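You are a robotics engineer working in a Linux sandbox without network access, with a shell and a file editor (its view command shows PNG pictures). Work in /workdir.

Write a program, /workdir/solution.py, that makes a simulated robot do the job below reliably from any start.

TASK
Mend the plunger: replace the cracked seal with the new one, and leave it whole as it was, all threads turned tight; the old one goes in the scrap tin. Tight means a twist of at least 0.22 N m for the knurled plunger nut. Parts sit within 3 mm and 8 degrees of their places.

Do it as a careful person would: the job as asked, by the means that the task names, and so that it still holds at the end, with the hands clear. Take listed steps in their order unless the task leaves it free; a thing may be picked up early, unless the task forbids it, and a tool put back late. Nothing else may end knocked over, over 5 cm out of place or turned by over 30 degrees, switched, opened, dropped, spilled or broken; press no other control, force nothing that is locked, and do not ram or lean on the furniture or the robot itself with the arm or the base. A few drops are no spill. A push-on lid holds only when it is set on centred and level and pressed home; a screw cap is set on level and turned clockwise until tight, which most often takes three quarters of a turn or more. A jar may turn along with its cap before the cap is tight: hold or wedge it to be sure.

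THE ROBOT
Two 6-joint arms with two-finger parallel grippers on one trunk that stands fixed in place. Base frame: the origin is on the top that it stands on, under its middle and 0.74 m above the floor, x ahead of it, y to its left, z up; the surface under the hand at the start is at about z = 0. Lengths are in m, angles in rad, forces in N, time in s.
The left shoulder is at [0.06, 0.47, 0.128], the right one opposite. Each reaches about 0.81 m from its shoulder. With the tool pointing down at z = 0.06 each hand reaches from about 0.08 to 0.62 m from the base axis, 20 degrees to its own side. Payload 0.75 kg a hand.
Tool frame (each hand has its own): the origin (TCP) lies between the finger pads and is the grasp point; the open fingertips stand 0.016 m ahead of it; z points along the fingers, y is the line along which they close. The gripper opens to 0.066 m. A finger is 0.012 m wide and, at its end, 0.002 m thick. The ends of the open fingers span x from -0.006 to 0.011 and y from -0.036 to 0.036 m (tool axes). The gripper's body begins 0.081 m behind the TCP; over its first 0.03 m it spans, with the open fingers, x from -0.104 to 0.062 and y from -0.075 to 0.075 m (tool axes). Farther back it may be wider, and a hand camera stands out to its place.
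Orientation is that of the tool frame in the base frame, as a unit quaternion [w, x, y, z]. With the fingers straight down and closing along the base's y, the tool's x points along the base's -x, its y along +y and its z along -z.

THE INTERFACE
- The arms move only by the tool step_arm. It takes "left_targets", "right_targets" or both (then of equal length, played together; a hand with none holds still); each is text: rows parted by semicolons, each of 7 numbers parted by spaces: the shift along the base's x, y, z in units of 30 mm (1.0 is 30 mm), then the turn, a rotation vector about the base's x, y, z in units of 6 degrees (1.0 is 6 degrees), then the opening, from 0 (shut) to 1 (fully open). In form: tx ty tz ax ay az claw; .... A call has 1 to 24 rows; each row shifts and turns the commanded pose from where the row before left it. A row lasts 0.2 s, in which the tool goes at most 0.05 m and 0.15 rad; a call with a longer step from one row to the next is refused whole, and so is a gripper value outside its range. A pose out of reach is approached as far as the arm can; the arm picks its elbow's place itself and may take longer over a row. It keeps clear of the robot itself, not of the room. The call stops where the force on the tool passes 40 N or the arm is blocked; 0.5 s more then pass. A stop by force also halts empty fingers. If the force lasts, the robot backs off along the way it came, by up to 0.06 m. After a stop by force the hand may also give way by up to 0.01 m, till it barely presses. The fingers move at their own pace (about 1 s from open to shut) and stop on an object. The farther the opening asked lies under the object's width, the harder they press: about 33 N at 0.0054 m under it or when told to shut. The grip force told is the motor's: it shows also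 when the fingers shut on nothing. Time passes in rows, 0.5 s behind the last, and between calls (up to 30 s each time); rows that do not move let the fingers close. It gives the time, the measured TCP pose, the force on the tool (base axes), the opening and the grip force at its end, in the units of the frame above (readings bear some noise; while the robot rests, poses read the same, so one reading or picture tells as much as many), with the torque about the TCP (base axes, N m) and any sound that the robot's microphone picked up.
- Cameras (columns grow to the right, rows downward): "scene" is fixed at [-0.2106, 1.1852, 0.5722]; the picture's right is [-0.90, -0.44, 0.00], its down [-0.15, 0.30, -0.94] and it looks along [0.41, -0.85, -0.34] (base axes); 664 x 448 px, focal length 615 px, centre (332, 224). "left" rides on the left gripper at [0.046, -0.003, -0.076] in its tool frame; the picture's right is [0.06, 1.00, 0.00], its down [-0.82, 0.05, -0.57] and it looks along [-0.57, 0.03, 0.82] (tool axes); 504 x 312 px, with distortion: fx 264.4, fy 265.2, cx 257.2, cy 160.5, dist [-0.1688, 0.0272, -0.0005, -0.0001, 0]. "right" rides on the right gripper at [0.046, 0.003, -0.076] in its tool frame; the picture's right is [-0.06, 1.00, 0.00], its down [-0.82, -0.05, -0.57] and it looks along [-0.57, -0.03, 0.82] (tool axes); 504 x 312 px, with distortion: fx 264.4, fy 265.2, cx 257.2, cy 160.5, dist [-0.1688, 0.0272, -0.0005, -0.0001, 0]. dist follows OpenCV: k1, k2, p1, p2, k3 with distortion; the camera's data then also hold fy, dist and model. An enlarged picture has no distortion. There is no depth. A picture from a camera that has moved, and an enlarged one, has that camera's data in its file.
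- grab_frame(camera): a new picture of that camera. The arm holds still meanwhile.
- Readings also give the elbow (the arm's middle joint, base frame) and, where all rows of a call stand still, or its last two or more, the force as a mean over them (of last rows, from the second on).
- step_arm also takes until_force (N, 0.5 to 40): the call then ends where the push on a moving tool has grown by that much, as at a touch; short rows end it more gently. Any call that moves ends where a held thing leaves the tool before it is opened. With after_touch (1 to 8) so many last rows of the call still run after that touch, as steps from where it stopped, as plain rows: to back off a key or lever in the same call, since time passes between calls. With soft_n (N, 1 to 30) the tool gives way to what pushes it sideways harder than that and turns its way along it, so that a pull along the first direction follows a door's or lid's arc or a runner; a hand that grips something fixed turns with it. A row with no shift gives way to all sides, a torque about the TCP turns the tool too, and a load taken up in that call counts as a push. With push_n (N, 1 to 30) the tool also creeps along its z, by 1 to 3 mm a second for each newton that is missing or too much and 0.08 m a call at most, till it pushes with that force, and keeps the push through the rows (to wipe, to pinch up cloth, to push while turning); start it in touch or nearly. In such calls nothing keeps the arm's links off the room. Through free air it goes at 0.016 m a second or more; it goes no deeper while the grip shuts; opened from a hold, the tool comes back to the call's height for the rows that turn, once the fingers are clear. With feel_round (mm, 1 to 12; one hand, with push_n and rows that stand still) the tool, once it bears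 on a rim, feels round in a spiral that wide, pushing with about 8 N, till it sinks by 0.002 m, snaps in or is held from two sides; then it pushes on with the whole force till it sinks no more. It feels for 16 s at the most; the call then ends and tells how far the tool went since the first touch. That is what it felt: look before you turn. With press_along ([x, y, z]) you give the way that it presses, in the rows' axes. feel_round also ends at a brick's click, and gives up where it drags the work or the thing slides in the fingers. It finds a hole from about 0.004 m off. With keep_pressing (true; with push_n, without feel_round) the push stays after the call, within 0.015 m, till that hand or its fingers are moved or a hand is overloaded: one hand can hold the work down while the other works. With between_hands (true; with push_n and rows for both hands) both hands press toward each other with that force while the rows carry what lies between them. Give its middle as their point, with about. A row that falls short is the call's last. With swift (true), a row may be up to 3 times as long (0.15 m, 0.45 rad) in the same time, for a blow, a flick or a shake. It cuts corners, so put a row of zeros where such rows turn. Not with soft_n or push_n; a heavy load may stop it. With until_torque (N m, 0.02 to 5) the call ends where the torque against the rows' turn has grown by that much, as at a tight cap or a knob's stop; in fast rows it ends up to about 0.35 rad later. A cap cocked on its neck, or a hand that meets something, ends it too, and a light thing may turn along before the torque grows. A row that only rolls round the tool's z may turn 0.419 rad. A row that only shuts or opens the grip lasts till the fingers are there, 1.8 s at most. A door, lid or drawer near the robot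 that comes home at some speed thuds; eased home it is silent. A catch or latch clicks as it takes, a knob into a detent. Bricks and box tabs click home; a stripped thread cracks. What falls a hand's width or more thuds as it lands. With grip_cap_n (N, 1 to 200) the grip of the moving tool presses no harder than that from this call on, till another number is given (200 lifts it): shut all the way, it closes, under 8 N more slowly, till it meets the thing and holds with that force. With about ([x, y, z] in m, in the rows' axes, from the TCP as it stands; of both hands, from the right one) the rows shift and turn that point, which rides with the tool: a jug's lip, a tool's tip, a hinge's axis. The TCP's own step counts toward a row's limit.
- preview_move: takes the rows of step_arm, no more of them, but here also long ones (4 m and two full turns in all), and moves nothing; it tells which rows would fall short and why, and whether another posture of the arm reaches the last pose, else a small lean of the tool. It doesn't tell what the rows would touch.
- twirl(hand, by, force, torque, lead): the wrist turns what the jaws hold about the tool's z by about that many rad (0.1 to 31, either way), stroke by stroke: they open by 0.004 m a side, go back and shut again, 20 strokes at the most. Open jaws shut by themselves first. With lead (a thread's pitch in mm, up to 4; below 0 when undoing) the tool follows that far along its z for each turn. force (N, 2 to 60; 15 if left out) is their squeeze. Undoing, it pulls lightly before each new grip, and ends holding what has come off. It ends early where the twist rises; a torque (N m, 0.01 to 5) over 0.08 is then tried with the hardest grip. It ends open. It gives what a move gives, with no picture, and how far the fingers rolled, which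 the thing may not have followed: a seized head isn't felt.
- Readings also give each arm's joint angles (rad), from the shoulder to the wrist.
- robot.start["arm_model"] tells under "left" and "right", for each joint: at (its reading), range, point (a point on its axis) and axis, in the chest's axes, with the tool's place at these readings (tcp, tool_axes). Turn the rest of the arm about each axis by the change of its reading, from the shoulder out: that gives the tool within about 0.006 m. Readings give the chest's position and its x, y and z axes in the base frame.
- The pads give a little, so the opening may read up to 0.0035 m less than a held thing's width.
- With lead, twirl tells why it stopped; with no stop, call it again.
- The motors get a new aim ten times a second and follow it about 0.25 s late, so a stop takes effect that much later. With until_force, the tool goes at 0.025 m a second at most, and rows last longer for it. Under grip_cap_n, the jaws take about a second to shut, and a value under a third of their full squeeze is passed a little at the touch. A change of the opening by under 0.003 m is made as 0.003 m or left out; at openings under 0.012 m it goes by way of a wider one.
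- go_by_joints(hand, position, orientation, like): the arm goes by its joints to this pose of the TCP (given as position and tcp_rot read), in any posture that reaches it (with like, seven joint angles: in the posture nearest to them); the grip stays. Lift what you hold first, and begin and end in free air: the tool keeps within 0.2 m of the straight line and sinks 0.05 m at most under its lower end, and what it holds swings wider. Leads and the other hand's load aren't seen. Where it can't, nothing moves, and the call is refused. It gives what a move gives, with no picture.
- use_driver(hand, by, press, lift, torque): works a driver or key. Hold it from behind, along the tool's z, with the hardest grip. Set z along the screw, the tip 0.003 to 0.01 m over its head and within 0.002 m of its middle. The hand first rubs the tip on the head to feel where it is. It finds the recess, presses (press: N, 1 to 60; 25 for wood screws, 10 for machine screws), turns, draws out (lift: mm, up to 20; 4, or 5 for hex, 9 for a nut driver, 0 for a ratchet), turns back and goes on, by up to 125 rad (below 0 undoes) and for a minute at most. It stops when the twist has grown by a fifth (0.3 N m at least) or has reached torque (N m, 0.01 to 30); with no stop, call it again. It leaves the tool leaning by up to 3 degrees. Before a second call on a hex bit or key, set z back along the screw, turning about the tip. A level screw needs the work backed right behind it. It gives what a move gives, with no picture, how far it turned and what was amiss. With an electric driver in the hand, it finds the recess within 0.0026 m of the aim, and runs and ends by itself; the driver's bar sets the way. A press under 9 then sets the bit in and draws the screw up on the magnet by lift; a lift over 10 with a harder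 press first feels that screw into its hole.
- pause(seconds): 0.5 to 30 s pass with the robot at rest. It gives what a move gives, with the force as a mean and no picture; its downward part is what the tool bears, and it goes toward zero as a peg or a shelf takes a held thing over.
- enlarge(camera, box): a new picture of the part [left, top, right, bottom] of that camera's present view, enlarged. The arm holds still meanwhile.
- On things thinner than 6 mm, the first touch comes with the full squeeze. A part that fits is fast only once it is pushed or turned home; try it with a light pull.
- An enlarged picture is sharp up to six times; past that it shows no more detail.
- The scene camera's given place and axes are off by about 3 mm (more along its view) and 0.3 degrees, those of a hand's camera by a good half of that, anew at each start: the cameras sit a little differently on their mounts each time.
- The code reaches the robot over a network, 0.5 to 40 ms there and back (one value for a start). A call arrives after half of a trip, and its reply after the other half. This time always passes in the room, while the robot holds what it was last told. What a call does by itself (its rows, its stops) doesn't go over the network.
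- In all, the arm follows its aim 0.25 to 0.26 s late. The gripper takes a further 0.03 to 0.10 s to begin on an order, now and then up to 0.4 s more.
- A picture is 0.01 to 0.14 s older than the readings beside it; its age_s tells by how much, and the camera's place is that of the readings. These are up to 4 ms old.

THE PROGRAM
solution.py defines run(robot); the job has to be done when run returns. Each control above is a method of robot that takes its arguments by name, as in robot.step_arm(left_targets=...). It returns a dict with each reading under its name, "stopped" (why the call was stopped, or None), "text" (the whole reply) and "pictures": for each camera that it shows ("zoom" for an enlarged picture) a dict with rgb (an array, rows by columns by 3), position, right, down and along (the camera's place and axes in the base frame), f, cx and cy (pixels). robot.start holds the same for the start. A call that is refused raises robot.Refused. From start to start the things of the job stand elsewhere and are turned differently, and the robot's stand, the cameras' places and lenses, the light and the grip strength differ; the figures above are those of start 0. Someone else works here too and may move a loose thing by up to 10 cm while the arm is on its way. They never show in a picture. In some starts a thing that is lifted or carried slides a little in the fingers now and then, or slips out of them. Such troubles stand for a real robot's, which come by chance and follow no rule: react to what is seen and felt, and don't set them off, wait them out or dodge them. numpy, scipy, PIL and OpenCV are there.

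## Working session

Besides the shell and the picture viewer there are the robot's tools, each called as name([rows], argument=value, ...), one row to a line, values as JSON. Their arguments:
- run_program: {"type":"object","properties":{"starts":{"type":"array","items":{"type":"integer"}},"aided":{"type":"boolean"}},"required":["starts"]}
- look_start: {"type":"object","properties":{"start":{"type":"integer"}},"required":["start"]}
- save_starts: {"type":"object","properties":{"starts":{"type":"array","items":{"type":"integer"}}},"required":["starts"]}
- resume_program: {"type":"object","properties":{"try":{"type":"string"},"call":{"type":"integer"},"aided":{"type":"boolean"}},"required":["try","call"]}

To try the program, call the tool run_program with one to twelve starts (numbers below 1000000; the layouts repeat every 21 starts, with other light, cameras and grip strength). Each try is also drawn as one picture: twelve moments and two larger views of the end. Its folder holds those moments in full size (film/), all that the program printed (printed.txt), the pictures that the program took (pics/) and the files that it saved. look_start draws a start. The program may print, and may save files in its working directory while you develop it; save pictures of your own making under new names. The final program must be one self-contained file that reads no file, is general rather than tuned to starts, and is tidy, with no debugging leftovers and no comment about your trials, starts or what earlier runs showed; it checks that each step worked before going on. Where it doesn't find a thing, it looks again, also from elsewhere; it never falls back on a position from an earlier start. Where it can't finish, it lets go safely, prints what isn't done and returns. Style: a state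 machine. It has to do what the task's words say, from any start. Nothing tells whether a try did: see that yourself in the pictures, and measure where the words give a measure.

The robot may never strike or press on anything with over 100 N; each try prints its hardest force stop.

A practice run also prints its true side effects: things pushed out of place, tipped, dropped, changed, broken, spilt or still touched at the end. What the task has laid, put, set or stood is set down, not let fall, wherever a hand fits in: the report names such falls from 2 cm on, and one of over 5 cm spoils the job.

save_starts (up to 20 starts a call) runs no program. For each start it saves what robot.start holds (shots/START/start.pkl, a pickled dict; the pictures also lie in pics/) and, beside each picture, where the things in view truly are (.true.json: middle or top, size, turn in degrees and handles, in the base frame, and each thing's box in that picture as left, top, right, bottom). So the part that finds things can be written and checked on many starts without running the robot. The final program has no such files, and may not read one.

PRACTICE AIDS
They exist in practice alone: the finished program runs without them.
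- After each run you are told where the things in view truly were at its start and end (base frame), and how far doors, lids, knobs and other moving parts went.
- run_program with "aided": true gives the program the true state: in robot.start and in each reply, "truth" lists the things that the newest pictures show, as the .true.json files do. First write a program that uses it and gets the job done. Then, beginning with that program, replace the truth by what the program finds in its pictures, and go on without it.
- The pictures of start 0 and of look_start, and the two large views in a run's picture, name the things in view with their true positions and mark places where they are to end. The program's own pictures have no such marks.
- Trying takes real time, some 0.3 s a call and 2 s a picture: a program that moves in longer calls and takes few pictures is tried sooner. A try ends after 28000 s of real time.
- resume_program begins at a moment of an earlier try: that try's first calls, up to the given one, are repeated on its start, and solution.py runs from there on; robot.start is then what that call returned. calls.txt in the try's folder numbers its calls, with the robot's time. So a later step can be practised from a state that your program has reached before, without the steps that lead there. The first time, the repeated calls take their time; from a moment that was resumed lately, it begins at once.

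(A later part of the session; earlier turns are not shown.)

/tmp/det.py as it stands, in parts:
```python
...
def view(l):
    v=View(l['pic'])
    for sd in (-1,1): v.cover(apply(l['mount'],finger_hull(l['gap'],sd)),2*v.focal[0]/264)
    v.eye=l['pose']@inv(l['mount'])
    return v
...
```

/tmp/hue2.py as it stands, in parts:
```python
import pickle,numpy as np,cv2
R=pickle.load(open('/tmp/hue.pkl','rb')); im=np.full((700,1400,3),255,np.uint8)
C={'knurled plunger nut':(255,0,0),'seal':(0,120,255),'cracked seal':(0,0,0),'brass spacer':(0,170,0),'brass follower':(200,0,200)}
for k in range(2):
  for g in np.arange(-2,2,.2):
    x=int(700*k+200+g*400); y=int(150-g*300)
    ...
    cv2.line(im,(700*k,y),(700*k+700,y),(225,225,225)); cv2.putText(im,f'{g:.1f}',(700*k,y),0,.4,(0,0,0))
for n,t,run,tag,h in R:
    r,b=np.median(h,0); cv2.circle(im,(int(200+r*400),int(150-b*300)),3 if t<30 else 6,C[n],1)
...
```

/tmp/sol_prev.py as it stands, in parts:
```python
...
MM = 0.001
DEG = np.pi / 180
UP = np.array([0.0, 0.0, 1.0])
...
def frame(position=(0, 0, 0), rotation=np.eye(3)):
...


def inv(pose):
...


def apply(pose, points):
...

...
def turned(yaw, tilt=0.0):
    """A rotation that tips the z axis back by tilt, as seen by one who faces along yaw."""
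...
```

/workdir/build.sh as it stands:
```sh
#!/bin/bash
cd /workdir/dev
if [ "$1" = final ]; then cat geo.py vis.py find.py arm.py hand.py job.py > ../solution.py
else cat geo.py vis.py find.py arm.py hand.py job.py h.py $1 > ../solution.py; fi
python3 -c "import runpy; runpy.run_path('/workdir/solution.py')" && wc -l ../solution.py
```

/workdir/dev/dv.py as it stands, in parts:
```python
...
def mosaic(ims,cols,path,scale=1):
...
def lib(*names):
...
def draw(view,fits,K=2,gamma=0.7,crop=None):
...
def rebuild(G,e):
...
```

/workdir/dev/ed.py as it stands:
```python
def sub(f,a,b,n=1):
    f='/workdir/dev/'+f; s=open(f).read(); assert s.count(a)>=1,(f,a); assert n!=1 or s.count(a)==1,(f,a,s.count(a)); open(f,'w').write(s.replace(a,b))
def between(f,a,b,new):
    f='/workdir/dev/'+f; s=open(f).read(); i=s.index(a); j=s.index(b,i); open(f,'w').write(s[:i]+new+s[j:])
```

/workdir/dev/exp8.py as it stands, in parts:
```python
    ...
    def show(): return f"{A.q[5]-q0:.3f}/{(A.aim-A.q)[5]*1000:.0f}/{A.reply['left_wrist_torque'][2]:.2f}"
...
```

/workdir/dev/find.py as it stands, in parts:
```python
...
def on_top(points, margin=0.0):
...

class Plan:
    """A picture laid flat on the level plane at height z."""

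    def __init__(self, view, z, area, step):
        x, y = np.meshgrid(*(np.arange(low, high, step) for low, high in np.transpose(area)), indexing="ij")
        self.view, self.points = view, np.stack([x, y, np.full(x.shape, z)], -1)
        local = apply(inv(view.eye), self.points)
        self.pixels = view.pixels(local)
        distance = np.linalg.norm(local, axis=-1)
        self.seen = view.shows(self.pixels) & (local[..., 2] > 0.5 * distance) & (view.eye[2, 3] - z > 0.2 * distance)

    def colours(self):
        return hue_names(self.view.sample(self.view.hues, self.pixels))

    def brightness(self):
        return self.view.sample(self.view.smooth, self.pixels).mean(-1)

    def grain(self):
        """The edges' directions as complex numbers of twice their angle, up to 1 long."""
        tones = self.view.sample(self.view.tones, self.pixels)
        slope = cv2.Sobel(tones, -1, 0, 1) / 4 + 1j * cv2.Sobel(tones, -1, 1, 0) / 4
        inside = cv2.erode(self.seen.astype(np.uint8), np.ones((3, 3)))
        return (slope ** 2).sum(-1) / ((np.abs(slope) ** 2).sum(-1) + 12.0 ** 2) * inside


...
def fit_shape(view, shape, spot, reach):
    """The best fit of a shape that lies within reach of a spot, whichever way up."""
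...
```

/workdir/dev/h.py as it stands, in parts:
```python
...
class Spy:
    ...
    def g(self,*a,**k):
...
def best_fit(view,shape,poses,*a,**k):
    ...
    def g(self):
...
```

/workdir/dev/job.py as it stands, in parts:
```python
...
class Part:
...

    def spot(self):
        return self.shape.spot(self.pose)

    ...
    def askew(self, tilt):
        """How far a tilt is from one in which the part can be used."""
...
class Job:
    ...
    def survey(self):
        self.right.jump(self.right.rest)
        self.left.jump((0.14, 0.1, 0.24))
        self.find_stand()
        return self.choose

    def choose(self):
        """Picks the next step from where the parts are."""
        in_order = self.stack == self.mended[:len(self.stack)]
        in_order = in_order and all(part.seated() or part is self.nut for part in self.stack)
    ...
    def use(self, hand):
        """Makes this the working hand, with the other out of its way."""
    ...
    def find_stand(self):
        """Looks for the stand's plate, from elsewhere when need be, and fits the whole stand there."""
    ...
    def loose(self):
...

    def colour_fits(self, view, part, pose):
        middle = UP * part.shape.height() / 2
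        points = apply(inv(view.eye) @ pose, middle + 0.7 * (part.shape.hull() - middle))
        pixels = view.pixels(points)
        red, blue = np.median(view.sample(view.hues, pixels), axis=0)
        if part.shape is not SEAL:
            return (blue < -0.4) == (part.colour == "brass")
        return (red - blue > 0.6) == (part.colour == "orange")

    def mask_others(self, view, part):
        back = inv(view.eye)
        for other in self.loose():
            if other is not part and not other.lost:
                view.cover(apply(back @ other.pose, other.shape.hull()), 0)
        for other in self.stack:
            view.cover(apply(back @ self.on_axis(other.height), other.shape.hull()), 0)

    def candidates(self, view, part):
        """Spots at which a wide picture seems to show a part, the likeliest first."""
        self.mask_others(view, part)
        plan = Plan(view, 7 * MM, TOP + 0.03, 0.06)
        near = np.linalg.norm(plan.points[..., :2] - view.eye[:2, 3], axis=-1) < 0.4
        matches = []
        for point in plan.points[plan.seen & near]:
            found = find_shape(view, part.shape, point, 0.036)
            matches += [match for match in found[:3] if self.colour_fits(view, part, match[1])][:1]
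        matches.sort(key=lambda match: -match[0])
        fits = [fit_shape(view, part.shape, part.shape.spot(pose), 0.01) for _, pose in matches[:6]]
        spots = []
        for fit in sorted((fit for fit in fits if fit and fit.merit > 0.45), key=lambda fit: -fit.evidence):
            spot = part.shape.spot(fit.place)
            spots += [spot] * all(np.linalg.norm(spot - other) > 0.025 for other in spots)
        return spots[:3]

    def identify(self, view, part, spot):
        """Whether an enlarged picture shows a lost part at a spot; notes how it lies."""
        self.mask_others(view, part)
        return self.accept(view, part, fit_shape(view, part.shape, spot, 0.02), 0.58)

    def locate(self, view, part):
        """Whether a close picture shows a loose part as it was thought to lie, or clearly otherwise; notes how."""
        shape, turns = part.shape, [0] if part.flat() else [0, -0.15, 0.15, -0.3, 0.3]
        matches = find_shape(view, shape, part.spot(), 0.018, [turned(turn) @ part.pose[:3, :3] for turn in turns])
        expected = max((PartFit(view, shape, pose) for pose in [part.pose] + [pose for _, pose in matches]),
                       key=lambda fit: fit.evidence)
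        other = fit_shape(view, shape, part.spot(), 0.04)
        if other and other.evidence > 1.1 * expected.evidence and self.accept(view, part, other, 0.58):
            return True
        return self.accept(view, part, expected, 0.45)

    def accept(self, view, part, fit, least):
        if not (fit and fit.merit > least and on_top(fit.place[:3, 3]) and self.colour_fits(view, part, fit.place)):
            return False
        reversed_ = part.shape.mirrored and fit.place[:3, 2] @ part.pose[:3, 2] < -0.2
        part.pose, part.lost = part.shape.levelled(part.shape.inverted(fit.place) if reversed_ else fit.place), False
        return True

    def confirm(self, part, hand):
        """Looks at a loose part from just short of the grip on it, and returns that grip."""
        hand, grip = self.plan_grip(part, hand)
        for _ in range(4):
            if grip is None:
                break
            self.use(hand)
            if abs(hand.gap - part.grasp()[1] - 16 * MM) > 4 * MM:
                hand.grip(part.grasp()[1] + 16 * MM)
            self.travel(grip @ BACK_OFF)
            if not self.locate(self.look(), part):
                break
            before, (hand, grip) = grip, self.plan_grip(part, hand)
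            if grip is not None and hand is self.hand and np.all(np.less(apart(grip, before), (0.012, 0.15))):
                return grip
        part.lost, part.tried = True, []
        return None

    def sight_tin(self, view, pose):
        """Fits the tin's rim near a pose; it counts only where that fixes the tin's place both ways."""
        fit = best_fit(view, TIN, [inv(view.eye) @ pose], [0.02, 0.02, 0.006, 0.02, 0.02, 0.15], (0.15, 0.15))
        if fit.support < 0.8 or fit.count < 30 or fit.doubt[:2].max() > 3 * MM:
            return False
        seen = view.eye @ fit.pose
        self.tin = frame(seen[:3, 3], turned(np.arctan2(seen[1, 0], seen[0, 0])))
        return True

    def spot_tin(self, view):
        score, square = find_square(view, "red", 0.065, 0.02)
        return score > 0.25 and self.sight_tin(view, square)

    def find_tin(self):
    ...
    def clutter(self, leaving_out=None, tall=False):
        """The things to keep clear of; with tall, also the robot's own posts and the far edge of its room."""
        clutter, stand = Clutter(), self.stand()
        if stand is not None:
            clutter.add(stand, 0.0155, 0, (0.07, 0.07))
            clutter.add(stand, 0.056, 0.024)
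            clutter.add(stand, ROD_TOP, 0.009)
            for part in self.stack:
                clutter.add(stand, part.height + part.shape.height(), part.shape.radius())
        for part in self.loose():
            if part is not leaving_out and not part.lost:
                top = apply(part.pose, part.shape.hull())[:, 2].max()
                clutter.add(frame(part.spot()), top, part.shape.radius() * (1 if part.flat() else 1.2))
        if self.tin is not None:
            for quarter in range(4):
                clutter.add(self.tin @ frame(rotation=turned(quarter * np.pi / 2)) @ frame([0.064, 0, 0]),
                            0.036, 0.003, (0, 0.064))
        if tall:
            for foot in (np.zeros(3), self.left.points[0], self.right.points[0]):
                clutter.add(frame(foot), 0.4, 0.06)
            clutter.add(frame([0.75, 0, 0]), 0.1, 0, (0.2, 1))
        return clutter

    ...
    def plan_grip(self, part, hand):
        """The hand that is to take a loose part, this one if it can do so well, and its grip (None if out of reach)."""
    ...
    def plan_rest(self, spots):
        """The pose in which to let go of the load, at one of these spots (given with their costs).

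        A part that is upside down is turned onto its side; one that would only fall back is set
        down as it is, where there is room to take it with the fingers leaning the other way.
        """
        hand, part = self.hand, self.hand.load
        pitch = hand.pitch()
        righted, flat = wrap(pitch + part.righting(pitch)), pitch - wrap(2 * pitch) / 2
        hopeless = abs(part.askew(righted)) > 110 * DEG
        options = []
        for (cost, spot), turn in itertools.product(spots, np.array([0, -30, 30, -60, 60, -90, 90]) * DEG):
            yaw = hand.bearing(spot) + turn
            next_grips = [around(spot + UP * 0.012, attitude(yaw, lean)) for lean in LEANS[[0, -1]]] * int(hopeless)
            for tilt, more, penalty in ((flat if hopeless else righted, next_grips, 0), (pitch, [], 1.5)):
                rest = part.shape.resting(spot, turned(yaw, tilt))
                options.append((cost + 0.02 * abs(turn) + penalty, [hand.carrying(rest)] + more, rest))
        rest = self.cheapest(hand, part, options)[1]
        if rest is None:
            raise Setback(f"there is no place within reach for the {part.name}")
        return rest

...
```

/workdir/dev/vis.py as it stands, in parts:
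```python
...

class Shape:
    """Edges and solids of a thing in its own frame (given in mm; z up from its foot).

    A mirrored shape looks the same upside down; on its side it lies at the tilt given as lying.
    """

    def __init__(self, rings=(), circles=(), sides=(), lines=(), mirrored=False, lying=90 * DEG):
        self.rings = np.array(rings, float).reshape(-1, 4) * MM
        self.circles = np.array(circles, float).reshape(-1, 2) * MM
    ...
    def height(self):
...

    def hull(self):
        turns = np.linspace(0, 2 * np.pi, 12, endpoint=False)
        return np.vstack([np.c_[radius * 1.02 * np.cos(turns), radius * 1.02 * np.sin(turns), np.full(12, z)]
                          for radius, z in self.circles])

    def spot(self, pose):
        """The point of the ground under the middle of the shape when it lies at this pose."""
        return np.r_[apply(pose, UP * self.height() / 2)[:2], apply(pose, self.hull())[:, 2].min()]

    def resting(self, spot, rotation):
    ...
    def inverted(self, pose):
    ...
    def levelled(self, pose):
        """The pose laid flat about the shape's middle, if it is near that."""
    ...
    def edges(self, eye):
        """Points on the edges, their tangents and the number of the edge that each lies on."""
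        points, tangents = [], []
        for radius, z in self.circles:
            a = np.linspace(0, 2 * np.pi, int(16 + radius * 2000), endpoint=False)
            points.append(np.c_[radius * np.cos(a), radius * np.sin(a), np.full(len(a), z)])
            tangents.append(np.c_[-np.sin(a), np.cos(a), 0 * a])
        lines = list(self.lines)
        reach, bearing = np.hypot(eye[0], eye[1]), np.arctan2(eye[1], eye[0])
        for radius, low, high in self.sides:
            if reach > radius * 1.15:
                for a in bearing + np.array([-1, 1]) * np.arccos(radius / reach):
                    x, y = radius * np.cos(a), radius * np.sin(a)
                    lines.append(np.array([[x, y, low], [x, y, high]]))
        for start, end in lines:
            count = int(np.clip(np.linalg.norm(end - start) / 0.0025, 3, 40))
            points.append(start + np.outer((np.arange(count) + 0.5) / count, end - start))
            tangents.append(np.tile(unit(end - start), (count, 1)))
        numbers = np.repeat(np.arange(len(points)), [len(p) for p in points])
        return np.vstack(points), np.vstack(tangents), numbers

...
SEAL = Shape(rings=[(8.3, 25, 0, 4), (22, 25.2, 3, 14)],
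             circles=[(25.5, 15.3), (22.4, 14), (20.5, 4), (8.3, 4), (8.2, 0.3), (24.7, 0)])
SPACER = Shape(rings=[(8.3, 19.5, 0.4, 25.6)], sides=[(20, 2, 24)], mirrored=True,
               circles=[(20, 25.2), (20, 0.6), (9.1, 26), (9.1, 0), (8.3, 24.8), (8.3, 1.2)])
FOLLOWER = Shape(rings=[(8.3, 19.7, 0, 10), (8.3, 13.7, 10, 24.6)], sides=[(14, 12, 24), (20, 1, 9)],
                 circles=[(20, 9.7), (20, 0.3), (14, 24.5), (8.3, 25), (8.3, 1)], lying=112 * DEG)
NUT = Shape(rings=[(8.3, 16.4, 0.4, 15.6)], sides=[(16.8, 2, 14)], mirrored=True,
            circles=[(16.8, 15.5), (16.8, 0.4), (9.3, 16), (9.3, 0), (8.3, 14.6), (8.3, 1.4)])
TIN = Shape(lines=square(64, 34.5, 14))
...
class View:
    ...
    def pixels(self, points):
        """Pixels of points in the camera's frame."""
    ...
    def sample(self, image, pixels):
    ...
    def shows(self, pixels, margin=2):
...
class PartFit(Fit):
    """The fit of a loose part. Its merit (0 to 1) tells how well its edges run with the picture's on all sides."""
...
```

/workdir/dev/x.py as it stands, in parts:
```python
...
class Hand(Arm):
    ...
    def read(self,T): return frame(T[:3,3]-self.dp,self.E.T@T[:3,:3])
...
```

View /tmp/show.png

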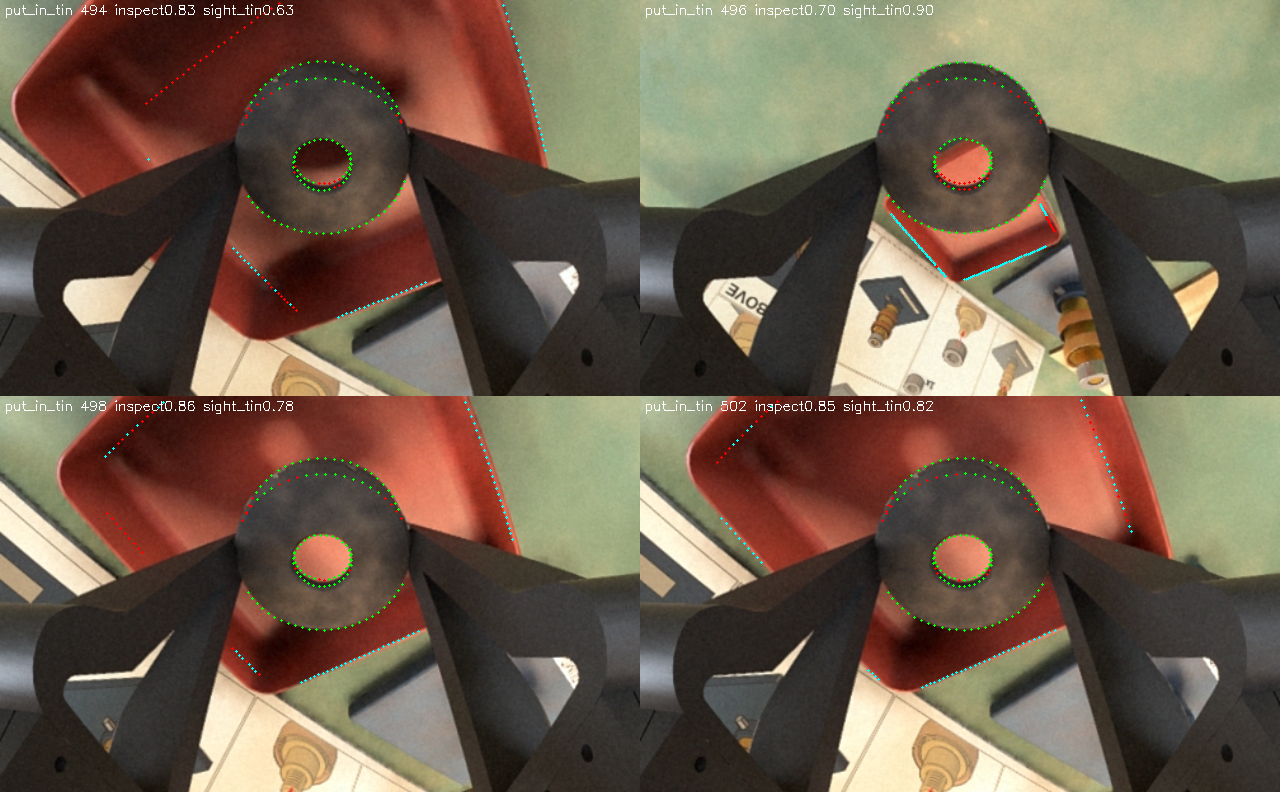

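```bash
cd /workdir; cat > /tmp/e4.py <<'E'
import sys; sys.path.insert(0,'/workdir/dev')
from ed import *
sub('find.py','''class Plan:''','''def colour_of(view, shape, pose):
    """Whether the part that shows at this pose is brass, orange or grey; brass is told by its richer half."""
    middle = UP * shape.height() / 2
    hues = view.sample(view.hues, view.pixels(apply(inv(view.eye) @ pose, middle + 0.7 * (shape.hull() - middle))))
    red, blue = np.median(hues[np.argsort(hues @ [-1, 1])[:len(hues) // 2]], axis=0)
    if blue < -0.65 and red + blue < -0.33:
        return "brass"
    return "orange" if np.median(hues, axis=0) @ [1, -1] > 0.68 else "grey"


class Plan:''')
between('job.py','    def colour_fits(','    def mask_others(','')
sub('job.py','''            matches += [match for match in found[:3] if self.colour_fits(view, part, match[1])][:1]''',
'''            matches += [match for match in found[:3] if colour_of(view, part.shape, match[1]) == part.colour][:1]''')
between('job.py','    def identify(','    def locate(','''    def identify(self, view, part, spot):
        """Whether an enlarged picture shows a lost part at a spot, and not another of its colour; notes how it lies."""
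        unmasked = view.free.copy()
        self.mask_others(view, part)
        fit = fit_shape(view, part.shape, spot, 0.02)
        if fit is None:
            return False
        view.free = unmasked
        evidence = PartFit(view, part.shape, fit.place).evidence
        for other in self.loose():
            if other.colour == part.colour and other.shape is not part.shape:
                rival = fit_shape(view, other.shape, part.shape.spot(fit.place), 0.01)
                if rival and rival.evidence > evidence:
                    return False
        return self.accept(view, part, fit, 0.58)

''')
between('job.py','    def accept(','    def confirm(','''    def accept(self, view, part, fit, least):
        shape, pose = part.shape, fit.place
        if fit.merit < least or not on_top(pose[:3, 3]) or colour_of(view, shape, pose) != part.colour:
            return False
        if shape.mirrored and pose[:3, 2] @ part.pose[:3, 2] < -0.2:
            pose = shape.inverted(pose)
        part.pose, part.lost = shape.levelled(pose), False
        return True

''')
between('job.py','    def sight_tin(','    def spot_tin(','''    def sight_tin(self, view, pose):
        """Fits the tin's rim near a pose; it counts only where that fixes the tin's place both ways."""
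        poses = [inv(view.eye) @ frame([*pose[:2, 3], z * MM], pose[:3, :3]) for z in (0, 7, -7, 14)]
        fit = best_fit(view, TIN, poses, [0.02, 0.02, 0.004, 0.02, 0.02, 0.15], (0.15, 0.15))
        if fit.support < 0.8 or fit.count < 30 or fit.doubt[:2].max() > 3 * MM:
            return False
        seen = view.eye @ fit.pose
        self.tin = frame(seen[:3, 3], turned(np.arctan2(seen[1, 0], seen[0, 0])))
        return True

''')
sub('job.py','''        self.find_stand()
        return self.choose

    def choose''','''        self.find_stand()
        if self.tin is None:
            self.find_tin()
        return self.choose

    def choose''')
sub('job.py','''        hopeless = abs(part.askew(righted)) > 110 * DEG
''','''        unfinished, hopeless = abs(part.askew(righted)) > np.array([50, 110]) * DEG
''')
sub('job.py','* int(hopeless)','* int(unfinished)')
sub('job.py','''        A part that is upside down is turned onto its side; one that would only fall back is set
        down as it is, where there is room to take it with the fingers leaning the other way.
''','''        A part that is upside down is turned onto its side, and one that would only fall back is set
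        down as it is; either goes where there is room to take it again with the fingers leaning.
''')
sub('job.py','0.036, 0.003, (0, 0.064))','0.036, 0.007, (0, 0.064))')
E
python3 /tmp/e4.py; sed -n '/def fetch/,/def thread_on/p;/def put_in_tin/,/def recover/p' dev/job.py
cat > /tmp/riv.py <<'E'
import os; os.environ['OMP_NUM_THREADS']='1'; os.environ['OPENBLAS_NUM_THREADS']='1'
import sys,glob; sys.path.insert(0,'/workdir/dev')
from dv import *
cv2.setNumThreads(1)
G=lib('geo','vis','find'); globals().update(G)
SH={'knurled plunger nut':NUT,'seal':SEAL,'cracked seal':SEAL,'brass spacer':SPACER,'brass follower':FOLLOWER}
RV={'knurled plunger nut':SEAL,'cracked seal':NUT,'brass spacer':FOLLOWER,'brass follower':SPACER}
CL={'knurled plunger nut':'grey','seal':'orange','cracked seal':'grey','brass spacer':'brass','brass follower':'brass'}
D=[e for f in ['/tmp/ds15.pkl','/tmp/ds19.pkl'] for e in pickle.load(open(f,'rb')) if 'part_pose' in e]
def one(i):
    e=D[i]; v=rebuild(G,e); res=[]
    for t in e['truth']:
        if t['name'] not in RV or t['centre'][2]>0.045: continue
        if t['name']=='knurled plunger nut' and i%5: continue
        if t['name']=='brass follower' and t['tilt']==0 and i%5: continue
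        sh=SH[t['name']]; c=np.array(t['centre']); h=apply(inv(v.eye),sh.hull()+c-UP*sh.height()/2)
        if v.shows(v.pixels(h)).mean()<0.9 or np.linalg.norm(h.mean(0))>0.35: continue
        f=fit_shape(v,sh,c*[1,1,0],0.02)
        if f is None or f.merit<0.58: continue
        r=fit_shape(v,RV[t['name']],sh.spot(f.place),0.01)
        res.append((t['name'],t['tilt'],'spot' in e,round(f.merit,2),round(PartFit(v,sh,f.place).evidence,2),round(r.merit,2),round(r.evidence,2),colour_of(v,sh,f.place)==CL[t['name']],e['run'],e['tag']))
    return res
if __name__=='__main__':
    from multiprocessing import Pool
    R=sum(Pool(2).map(one,range(len(D))),[])
    import collections; g=collections.defaultdict(list)
    for r in R:
        g[r[0],round(r[1]/30)*30].append(r[4]-r[6])
        if r[4]<r[6]+0.2 or not r[7]: print(r)
    for k in sorted(g): print(k,len(g[k]),np.percentile(g[k],[0,10,50,100]))
E
time python3 /tmp/riv.py
```

```text
    def fetch(self):
        """Picks up the part in work; where its own hand cannot, the other one does and hands it on by the table."""
        part = self.part
        worker = self.worker(part)
        if part is self.old and self.tin is None and self.plan_grip(part, worker)[0] is worker:
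            self.use(worker)
            self.find_tin()
        grip = self.confirm(part, worker)
        self.binned = part is self.old and bool(part.tried) and self.in_tin(part)
        if grip is None or self.binned:
            return self.choose
        hand = self.hand
        part.tried.append(grip)
        self.reach_for(grip, height=2 * MM)
        hand.take(part)
        hand.lift(hand.place()[2, 3] + 0.03, pace=0.015, free=False)
        self.look()
        return self.choose

    def thread_on(self):
    def put_in_tin(self):
        hand, part = self.hand, self.hand.load
        if self.tin is None:
            self.find_tin()
        for _ in range(5):
            middle = self.tin[:3, 3]
            self.travel(frame(UP * 0.05) @ hand.carrying(self.plan_rest([(0, middle)])))
            if not self.sight_tin(self.look(WIDE), self.tin):
                self.find_tin()
            elif np.linalg.norm(self.tin[:3, 3] - middle) < 0.012:
                break
        else:
            raise Setback("the scrap tin does not show from above")
        self.set_down(self.plan_rest([(0, self.tin[:3, 3] + UP * 4 * MM)]))
        self.binned = self.confirm(part, hand) is not None and self.in_tin(part)
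        return self.choose

    def recover(self):
('brass spacer', 0, False, np.float64(0.65), np.float64(1.44), np.float64(0.64), np.float64(1.18), False, '019_start13', 'fetch 212')
('brass follower', 180, False, np.float64(0.8), np.float64(2.51), np.float64(0.84), np.float64(2.97), True, '019_start19', 'search 129')
('brass follower', 180, False, np.float64(0.75), np.float64(2.15), np.float64(0.77), np.float64(2.51), True, '019_start19', 'fetch 131')
('brass spacer', 168, False, np.float64(0.86), np.float64(2.75), np.float64(0.85), np.float64(2.35), False, '019_start8', 'search 147')
('brass spacer', 168, False, np.float64(0.82), np.float64(2.73), np.float64(0.75), np.float64(2.2), False, '019_start8', 'fetch 240')
('brass follower', 0) 11 [2.87 3.13 4.07 4.67]
('brass follower', 120) 7 [3.66 3.73 4.11 4.88]
('brass follower', 180) 2 [-0.46 -0.45 -0.41 -0.36]
('brass spacer', 0) 18 [0.26 0.81 1.18 1.86]
('brass spacer', 180) 4 [0.4  0.44 0.91 1.52]
('cracked seal', 0) 30 [2.71 3.5  3.9  4.83]
('cracked seal', 30) 2 [2.09 2.11 2.17 2.26]
('cracked seal', 180) 5 [3.5  3.64 3.89 4.4 ]
('knurled plunger nut', 0) 23 [2.55 3.07 3.63 4.93]
('knurled plunger nut', 180) 6 [4.06 4.25 4.74 5.12]
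real	1m7.975s
user	2m3.513s
sys	0m1.368s
```

```bash
cd /workdir; cat > /tmp/c1.py <<'E'
exec(open('/tmp/riv.py').read().split('def one')[0])
ims=[]
for e in D:
    if (e['run'],e['tag']) in [('019_start13','fetch 212'),('019_start8','search 147'),('019_start8','fetch 240'),('019_start19','search 129')]:
        v=rebuild(G,e); t=[t for t in e['truth'] if t['name']==('brass spacer' if '19' not in e['run'][3:] else 'brass follower')][0]; sh=SH[t['name']]
        f=fit_shape(v,sh,np.array(t['centre'])*[1,1,0],0.02); m=UP*sh.height()/2
        px=v.pixels(apply(f.pose,m+0.7*(sh.hull()-m))); h=v.sample(v.hues,px); o=np.argsort(h@[-1,1]); print(e['run'],e['tag'],t['centre'],np.median(h,0),np.median(h[o[:len(o)//2]],0),np.median(h[o[:len(o)//4]],0))
        ims.append(draw(v,[f],1,1))
mosaic(ims,2,'/tmp/show.png')
E
python3 /tmp/c1.py
```

```text
019_start13 fetch 212 [0.343, 0.152, 0.013] [ 0.16 -0.33] [ 0.31 -0.55] [ 0.39 -0.82]
019_start19 search 129 [0.195, 0.135, 0.013] [ 0.23 -0.83] [ 0.31 -0.95] [ 0.32 -0.95]
019_start8 search 147 [0.343, 0.315, 0.026] [ 0.39 -0.6 ] [ 0.49 -0.81] [ 0.49 -0.84]
019_start8 fetch 240 [0.343, 0.315, 0.026] [ 0.38 -0.64] [ 0.51 -0.83] [ 0.64 -0.87]
```

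View /tmp/show.png

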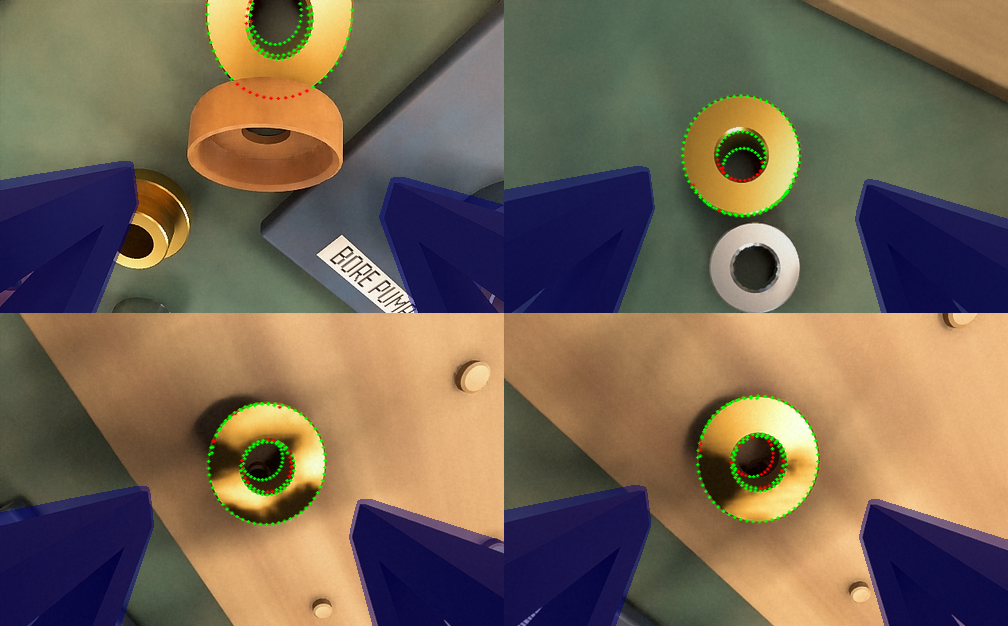

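```bash
cd /workdir; cat > /tmp/hue.py <<'E'
import os; os.environ['OMP_NUM_THREADS']='1'; os.environ['OPENBLAS_NUM_THREADS']='1'
import sys,glob; sys.path.insert(0,'/workdir/dev')
from dv import *
cv2.setNumThreads(1)
G=lib('geo','vis','find'); globals().update(G)
SH={'knurled plunger nut':NUT,'seal':SEAL,'cracked seal':SEAL,'brass spacer':SPACER,'brass follower':FOLLOWER}
D=[e for f in ['/tmp/ds.pkl','/tmp/ds15.pkl','/tmp/ds19.pkl'] for e in pickle.load(open(f,'rb')) if 'part_pose' in e]
def core(sh):
    a=np.linspace(0,2*np.pi,12,endpoint=False)
    return np.vstack([np.c_[r*np.cos(a),r*np.sin(a),np.full(12,z)] for i,o,l,h in sh.rings for r in (.7*i+.3*o,.3*i+.7*o) for z in (.85*l+.15*h,.15*l+.85*h)])
def one(i):
    e=D[i]; v=rebuild(G,e); res=[]
    for t in e['truth']:
        if t['name'] not in SH or t['centre'][2]>0.045: continue
        plain=t['tilt']==0 and t['centre'][2]<0.0135
        if plain and t['name']!='brass spacer' and i%(9 if t['name']=='seal' else 4): continue
        sh=SH[t['name']]; c=np.array(t['centre']); h=apply(inv(v.eye),sh.hull()+c-UP*sh.height()/2)
        if v.shows(v.pixels(h)).mean()<0.97 or np.linalg.norm(h.mean(0))>0.35: continue
        f=fit_shape(v,sh,c*[1,1,0],0.015)
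        if f is None or f.merit<0.58: continue
        px=v.pixels(apply(f.pose,core(sh))); res.append((t['name'],t['tilt'] if t['centre'][2]<0.0135 or t['tilt'] else 31,e['run'],e['tag'],v.sample(v.hues,px),v.sample(v.smooth,px)))
    return res
if __name__=='__main__':
    from multiprocessing import Pool
    pickle.dump(sum(Pool(2).map(one,range(len(D))),[]),open('/tmp/hue.pkl','wb'))
E
time python3 /tmp/hue.py; sed -i 's/for n,t,run,tag,h in R/for n,t,run,tag,h,rgb in R/' /tmp/hue2.py; python3 /tmp/hue2.py
```

```text
264
real	0m47.457s
user	1m30.821s
sys	0m1.583s
```

View /tmp/show.png

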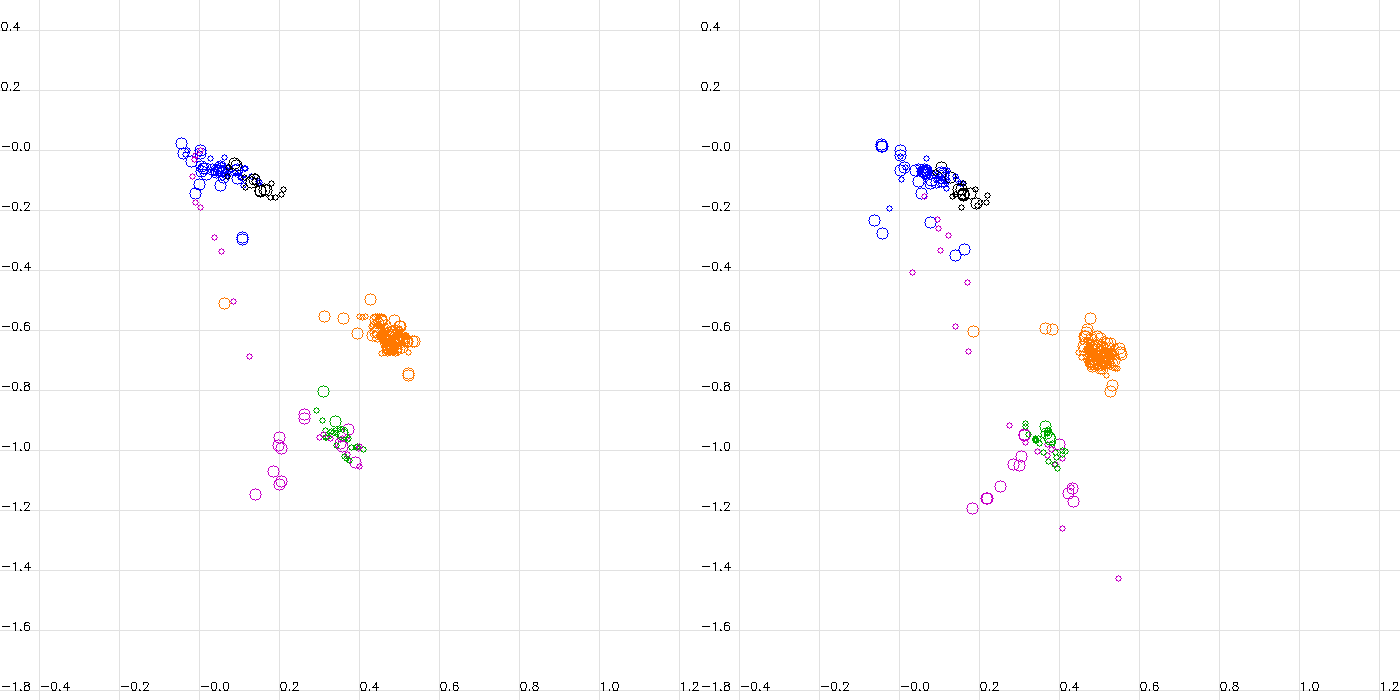

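```bash
cd /workdir; python3 - <<'E'
import pickle,numpy as np
R=pickle.load(open('/tmp/hue.pkl','rb'))
CL={'knurled plunger nut':'grey','seal':'orange','cracked seal':'grey','brass spacer':'brass','brass follower':'brass'}
import collections; g=collections.defaultdict(list)
for n,t,run,tag,h,rgb in R:
    ok=rgb.max(1)<240
    if ok.mean()<0.7: print(n,t,run,tag,round(ok.mean(),2),np.median(h[ok],0).round(2) if ok.any() else None,np.median(h,0).round(2),np.median(rgb,0).round())
    if ok.mean()>0.2: g[n].append(np.median(h[ok],0))
for n,v in g.items():
    v=np.array(v); print(n,len(v),'red',np.percentile(v[:,0],[0,50,100]).round(2),'blue',np.percentile(v[:,1],[0,50,100]).round(2),'sum',np.percentile(v.sum(1),[0,50,100]).round(2))
E
```

```text
seal 31 014_start22 search 10 0.69 [ 0.51 -0.61] [ 0.5  -0.61] [219. 132.  70.]
knurled plunger nut 0 014_start25 search 110 0.6 [ 0.13 -0.09] [ 0.07 -0.06] [207. 184. 168.]
seal 22 014_start28 put_aside 330 0.52 [ 0.47 -0.65] [ 0.41 -0.56] [238. 157.  85.]
seal 31 014_start31 search 13 0.34 [ 0.51 -0.62] [ 0.43 -0.62] [252. 163.  85.]
seal 31 014_start31 search 84 0.01 [ 0.61 -0.72] [ 0.06 -0.51] [255. 239. 136.]
knurled plunger nut 0 015_start13 put_aside 248 0.69 [ 0.1 -0.1] [ 0.07 -0.08] [230. 202. 184.]
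knurled plunger nut 0 015_start20 put_aside 82 0.1 [ 0.05 -0.1 ] [ 0. -0.] [254. 254. 254.]
knurled plunger nut 0 015_start20 fetch 93 0.42 [ 0.11 -0.11] [ 0.06 -0.09] [252. 232. 209.]
knurled plunger nut 180 015_start20 put_aside 137 0.12 [ 0.03 -0.05] [ 0.   -0.05] [254. 253. 233.]
knurled plunger nut 180 015_start20 put_aside 139 0.1 [ 0.05 -0.1 ] [ 0. -0.] [254. 254. 254.]
knurled plunger nut 180 015_start20 fetch 150 0.33 [ 0.09 -0.11] [ 0.01 -0.06] [244. 241. 226.]
knurled plunger nut 180 015_start20 search 155 0.12 [ 0.02 -0.08] [ 0.   -0.07] [254. 253. 234.]
knurled plunger nut 180 015_start3 put_aside 442 0.31 [-0.04 -0.  ] [-0.05  0.02] [226. 237. 242.]
knurled plunger nut 180 015_start31 fetch 108 0.15 [-0.02 -0.15] [ 0.   -0.01] [255. 254. 252.]
knurled plunger nut 180 015_start31 search 113 0.06 [ 0.04 -0.16] [ 0. -0.] [255. 255. 254.]
knurled plunger nut 180 015_start31 fetch 115 0.1 [ 0.03 -0.2 ] [ 0. -0.] [255. 255. 255.]
knurled plunger nut 0 015_start31 put_aside 142 0.27 [ 0.11 -0.1 ] [ 0.   -0.06] [254. 250. 233.]
brass spacer 0 015_start31 put_aside 196 0.67 [ 0.36 -0.93] [ 0.34 -0.93] [215. 149.  57.]
seal 31 015_start31 fetch 213 0.28 [ 0.51 -0.59] [ 0.39 -0.61] [254. 171.  91.]
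brass spacer 0 015_start31 fetch 245 0.58 [ 0.37 -0.91] [ 0.33 -0.94] [231. 160.  61.]
knurled plunger nut 0 019_start10 fetch 121 0.42 [-0.03 -0.21] [-0.03 -0.  ] [245. 252. 244.]
seal 180 019_start10 search 147 0.06 [ 0.38 -0.58] [ 0.31 -0.56] [255. 185. 103.]
seal 180 019_start10 fetch 149 0.32 [ 0.38 -0.61] [ 0.36 -0.56] [244. 169.  94.]
knurled plunger nut 0 019_start10 search 173 0.31 [-0.01 -0.1 ] [-0.   -0.01] [254. 254. 241.]
brass follower 0 019_start4 fetch 105 0.3 [ 0.33 -0.95] [ 0.12 -0.69] [254. 208. 103.]
brass follower 0 019_start6 fetch 104 0.33 [ 0.29 -0.74] [ 0.05 -0.34] [247. 229. 160.]
brass follower 0 019_start6 search 126 0.3 [ 0.22 -0.41] [-0.01 -0.03] [248. 253. 245.]
brass follower 0 019_start6 search 143 0.33 [ 0.21 -0.69] [ 0.   -0.19] [243. 243. 190.]
brass follower 0 019_start6 search 162 0.29 [ 0.29 -0.72] [-0.02 -0.09] [246. 251. 230.]
brass follower 0 019_start6 search 181 0.33 [ 0.28 -0.7 ] [-0.01 -0.18] [249. 253. 206.]
brass follower 0 019_start6 fetch 200 0.24 [ 0.26 -0.8 ] [ 0. -0.] [254. 253. 253.]
brass follower 0 019_start6 search 222 0.27 [ 0.2  -0.34] [-0.01 -0.02] [249. 253. 248.]
brass spacer 168 019_start8 search 147 0.65 [ 0.37 -0.92] [ 0.34 -0.91] [202. 142.  54.]
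brass spacer 168 019_start8 fetch 240 0.54 [ 0.36 -0.91] [ 0.31 -0.81] [236. 171.  68.]
seal 124 red [0.38 0.48 0.54] blue [-0.75 -0.63 -0.5 ] sum [-0.23 -0.15 -0.07]
brass follower 33 red [0.04 0.29 0.4 ] blue [-1.15 -0.96 -0.29] sum [-1.01 -0.62 -0.14]
knurled plunger nut 51 red [-0.05  0.06  0.15] blue [-0.33 -0.07  0.02] sum [-0.24 -0.01  0.05]
brass spacer 27 red [0.29 0.36 0.41] blue [-1.03 -0.96 -0.87] sum [-0.66 -0.6  -0.55]
cracked seal 20 red [0.07 0.14 0.21] blue [-0.16 -0.12 -0.04] sum [-0.02  0.03  0.08]
```

```bash
cd /workdir; cat > /tmp/e5.py <<'E'
import sys; sys.path.insert(0,'/workdir/dev')
from ed import *
between('find.py','def colour_of(','class Plan:','''def colours_of(view, shape, pose):
    """Which of brass, orange and grey the part that shows at this pose can be; glare leaves two of them."""
    pixels = view.pixels(apply(inv(view.eye) @ pose, shape.core()))
    red, blue = np.median(view.sample(view.hues, pixels), axis=0)
    if red < 0.2 and np.median(view.sample(view.smooth, pixels).max(-1)) > 240:
        return {"brass", "grey" if blue > -0.42 else "orange"}
    return {"grey" if blue > -0.42 else "brass" if red + blue < -0.35 else "orange"}


''')
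between('vis.py','    def hull(self):','    def spot(','''    def hull(self):
        return np.vstack([circle(radius * 1.02, z) for radius, z in self.circles])

    def core(self):
        """Points inside the solids."""
        return np.vstack([circle(inner + (outer - inner) * out, low + (high - low) * up)
                          for inner, outer, low, high in self.rings for out in (0.3, 0.7) for up in (0.15, 0.85)])

''')
sub('vis.py','''            a = np.linspace(0, 2 * np.pi, int(16 + radius * 2000), endpoint=False)
            points.append(np.c_[radius * np.cos(a), radius * np.sin(a), np.full(len(a), z)])
            tangents.append(np.c_[-np.sin(a), np.cos(a), 0 * a])
''','''            points.append(circle(radius, z, int(16 + radius * 2000)))
            tangents.append(np.cross(UP, points[-1]) / radius)
''')
sub('vis.py','''class Shape:''','''def circle(radius, z, count=12):
    turns = np.linspace(0, 2 * np.pi, count, endpoint=False)
    return np.c_[radius * np.cos(turns), radius * np.sin(turns), np.full(count, z)]


class Shape:''')
sub('job.py','if colour_of(view, part.shape, match[1]) == part.colour][:1]','if part.colour in colours_of(view, part.shape, match[1])][:1]')
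sub('job.py','or colour_of(view, shape, pose) != part.colour:','or part.colour not in colours_of(view, shape, pose):')
sub('job.py','''        evidence = PartFit(view, part.shape, fit.place).evidence
        for other in self.loose():
            if other.colour == part.colour and other.shape is not part.shape:''','''        evidence, colours = PartFit(view, part.shape, fit.place).evidence, colours_of(view, part.shape, fit.place)
        for other in self.loose():
            if other.colour in colours and other.shape is not part.shape:''')
sub('job.py','rival.evidence > evidence:','rival.evidence > 1.25 * evidence:')
sub('job.py','''        if fit is None:
            return False
        view.free''','''        if fit is None or fit.merit < 0.58:
            return False
        view.free''')
sub('job.py','''        part = self.part
        worker = self.worker(part)
        if part is self.old and self.tin is None and self.plan_grip(part, worker)[0] is worker:
            self.use(worker)
            self.find_tin()
        grip = self.confirm(part, worker)
''','''        part = self.part
        grip = self.confirm(part, self.worker(part))
''')
E
python3 /tmp/e5.py; grep -n "colour_fits\|colour_of" dev/*.py /tmp/evw.py | grep -v v1
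```

```text
(no output)
```

```bash
cd /workdir; sed -i 's/^SEED,NDROP,INVP=.*/SEED,NDROP,INVP=3,2,[.0,.5,.1,.1,.3]/' dev/exp9.py; ./build.sh exp9.py
cat > /tmp/sum.py <<'E'
import sys,glob,re
for d in sorted(glob.glob('/workdir/runs/'+sys.argv[1]+'*')):
    L=open(d+'/out.txt').read().split('\n'); s=[]
    for l in L:
        m=re.match(r'\[(\d+) (\d+)s\] ([A-Z_]+) ?(.*)',l)
        if m:
            k=m[3]; a={'UNDO_NUT':'U','LIFT_OFF':'L','PUT_ASIDE':'P','FETCH':'F','THREAD_ON':'T','TIGHTEN':'TI','PUT_IN_TIN':'TIN','RECOVER':'R','SEARCH':'S','FINISH':'END','SURVEY':''}.get(k)
            if a is not None: s.append(a+(m[4][:1] if a in'PFTS' and a else '').replace('n','N' if 'nut' in m[4] else 'n')+(f'@{m[1]}' if a in('S','R') else ''))
            elif k=='DROP': s.append('<drop>')
            elif k=='SETBACK' and 'no longer' not in l: s.append('<'+re.sub(r'stopped in row \d+ \(\w+ hand\): ','',m[4][9:])[:34]+'>')
    print(d.split('/')[-1],' '.join(s))
E
python3 /tmp/sum.py 019 | cut -c1-420
```

```text
1878 ../solution.py
019_start1  Sn@3 U PN L Pf Ff <drop> R@109 Sf@115 L <drop> R@130 Su@135 Fu Pu L Ps L Pc Fn Tn Fs Ts Fu Tu Ff Tf FN TN TI Fc TIN END
019_start10  Sn@3 U PN L Pf L Pu Fu <drop> R@136 Su@142 Fu Pu Su@168 L <the held thing left the tool; the > R@184 L Ps L <drop> R@217 Sc@222 Fn Tn Fs Ts Fu Tu Ff Tf FN TN TI Fc Pc Fc TIN END
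019_start13  Sn@3 U PN L Pf L Pu L <drop> R@136 Ss@141 L Pc Fn Pn Fn <drop> R@194 Sn@200 Fn Pn Fn Tn Fs Ts Fu Tu Ff Tf FN TN TI Fc TIN END
019_start17  Sn@5 U PN L Pf Ff Sf@116 Ff <drop> R@136 Sf@142 Ff <the fingers missed the follower')> R@155 Ff <the fingers missed the follower')> R@173 Ff <the fingers missed the follower')> R@190 Ff <the fingers missed the follower')> R@200 Ff <the fingers missed the follower')> R@219 Ff <the fingers missed the follower')> R@229 Ff Sf@240 Ff <the fingers missed the follower')> R@252 Ff <the fingers missed the followe
019_start19  Sn@3 U PN L Pf Ff <drop> R@117 Sf@123 Ff Pf Ff Pf L Pu L Ps L Pc Fn <drop> R@235 Sn@240 Fn Tn Fs Ts Fu Tu Ff Tf FN TN TI Fc TIN END
019_start4  Sn@3 U PN L Pf Ff <drop> R@115 Sf@121 Ff Pf Ff Pf Sf@160 Ff Pf Ff Pf Sf@210 Ff Pf Ff Pf L Pu L Ps L <drop> R@314 Sc@319 Fc Pc Fn Tn Fs Ts Fu Tu Ff Tf FN TN TI Fc TIN END
019_start6  Sn@3 U PN L Pf Ff Sf@104 Ff Sf@128 Ff Sf@152 Ff Sf@176 Ff Sf@200 Ff <the held thing left the tool; the > R@235 <drop> R@244 Sf@250 L <drop> R@266 Su@272 Fu Pu L Ps L Pc Fn Tn Fs Ts Fu Tu Ff Tf FN SN@432 FN TN TI Fc TIN END
019_start8  Sn@3 U PN L Pf L Pu L <drop> R@136 Ss@141 L Pc Fn Pn Fn <drop> R@194 Sn@200 Fn Tn Fs Ts Ps Fs Ts Fu Tu Ff Tf FN TN TI Fc TIN END
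```

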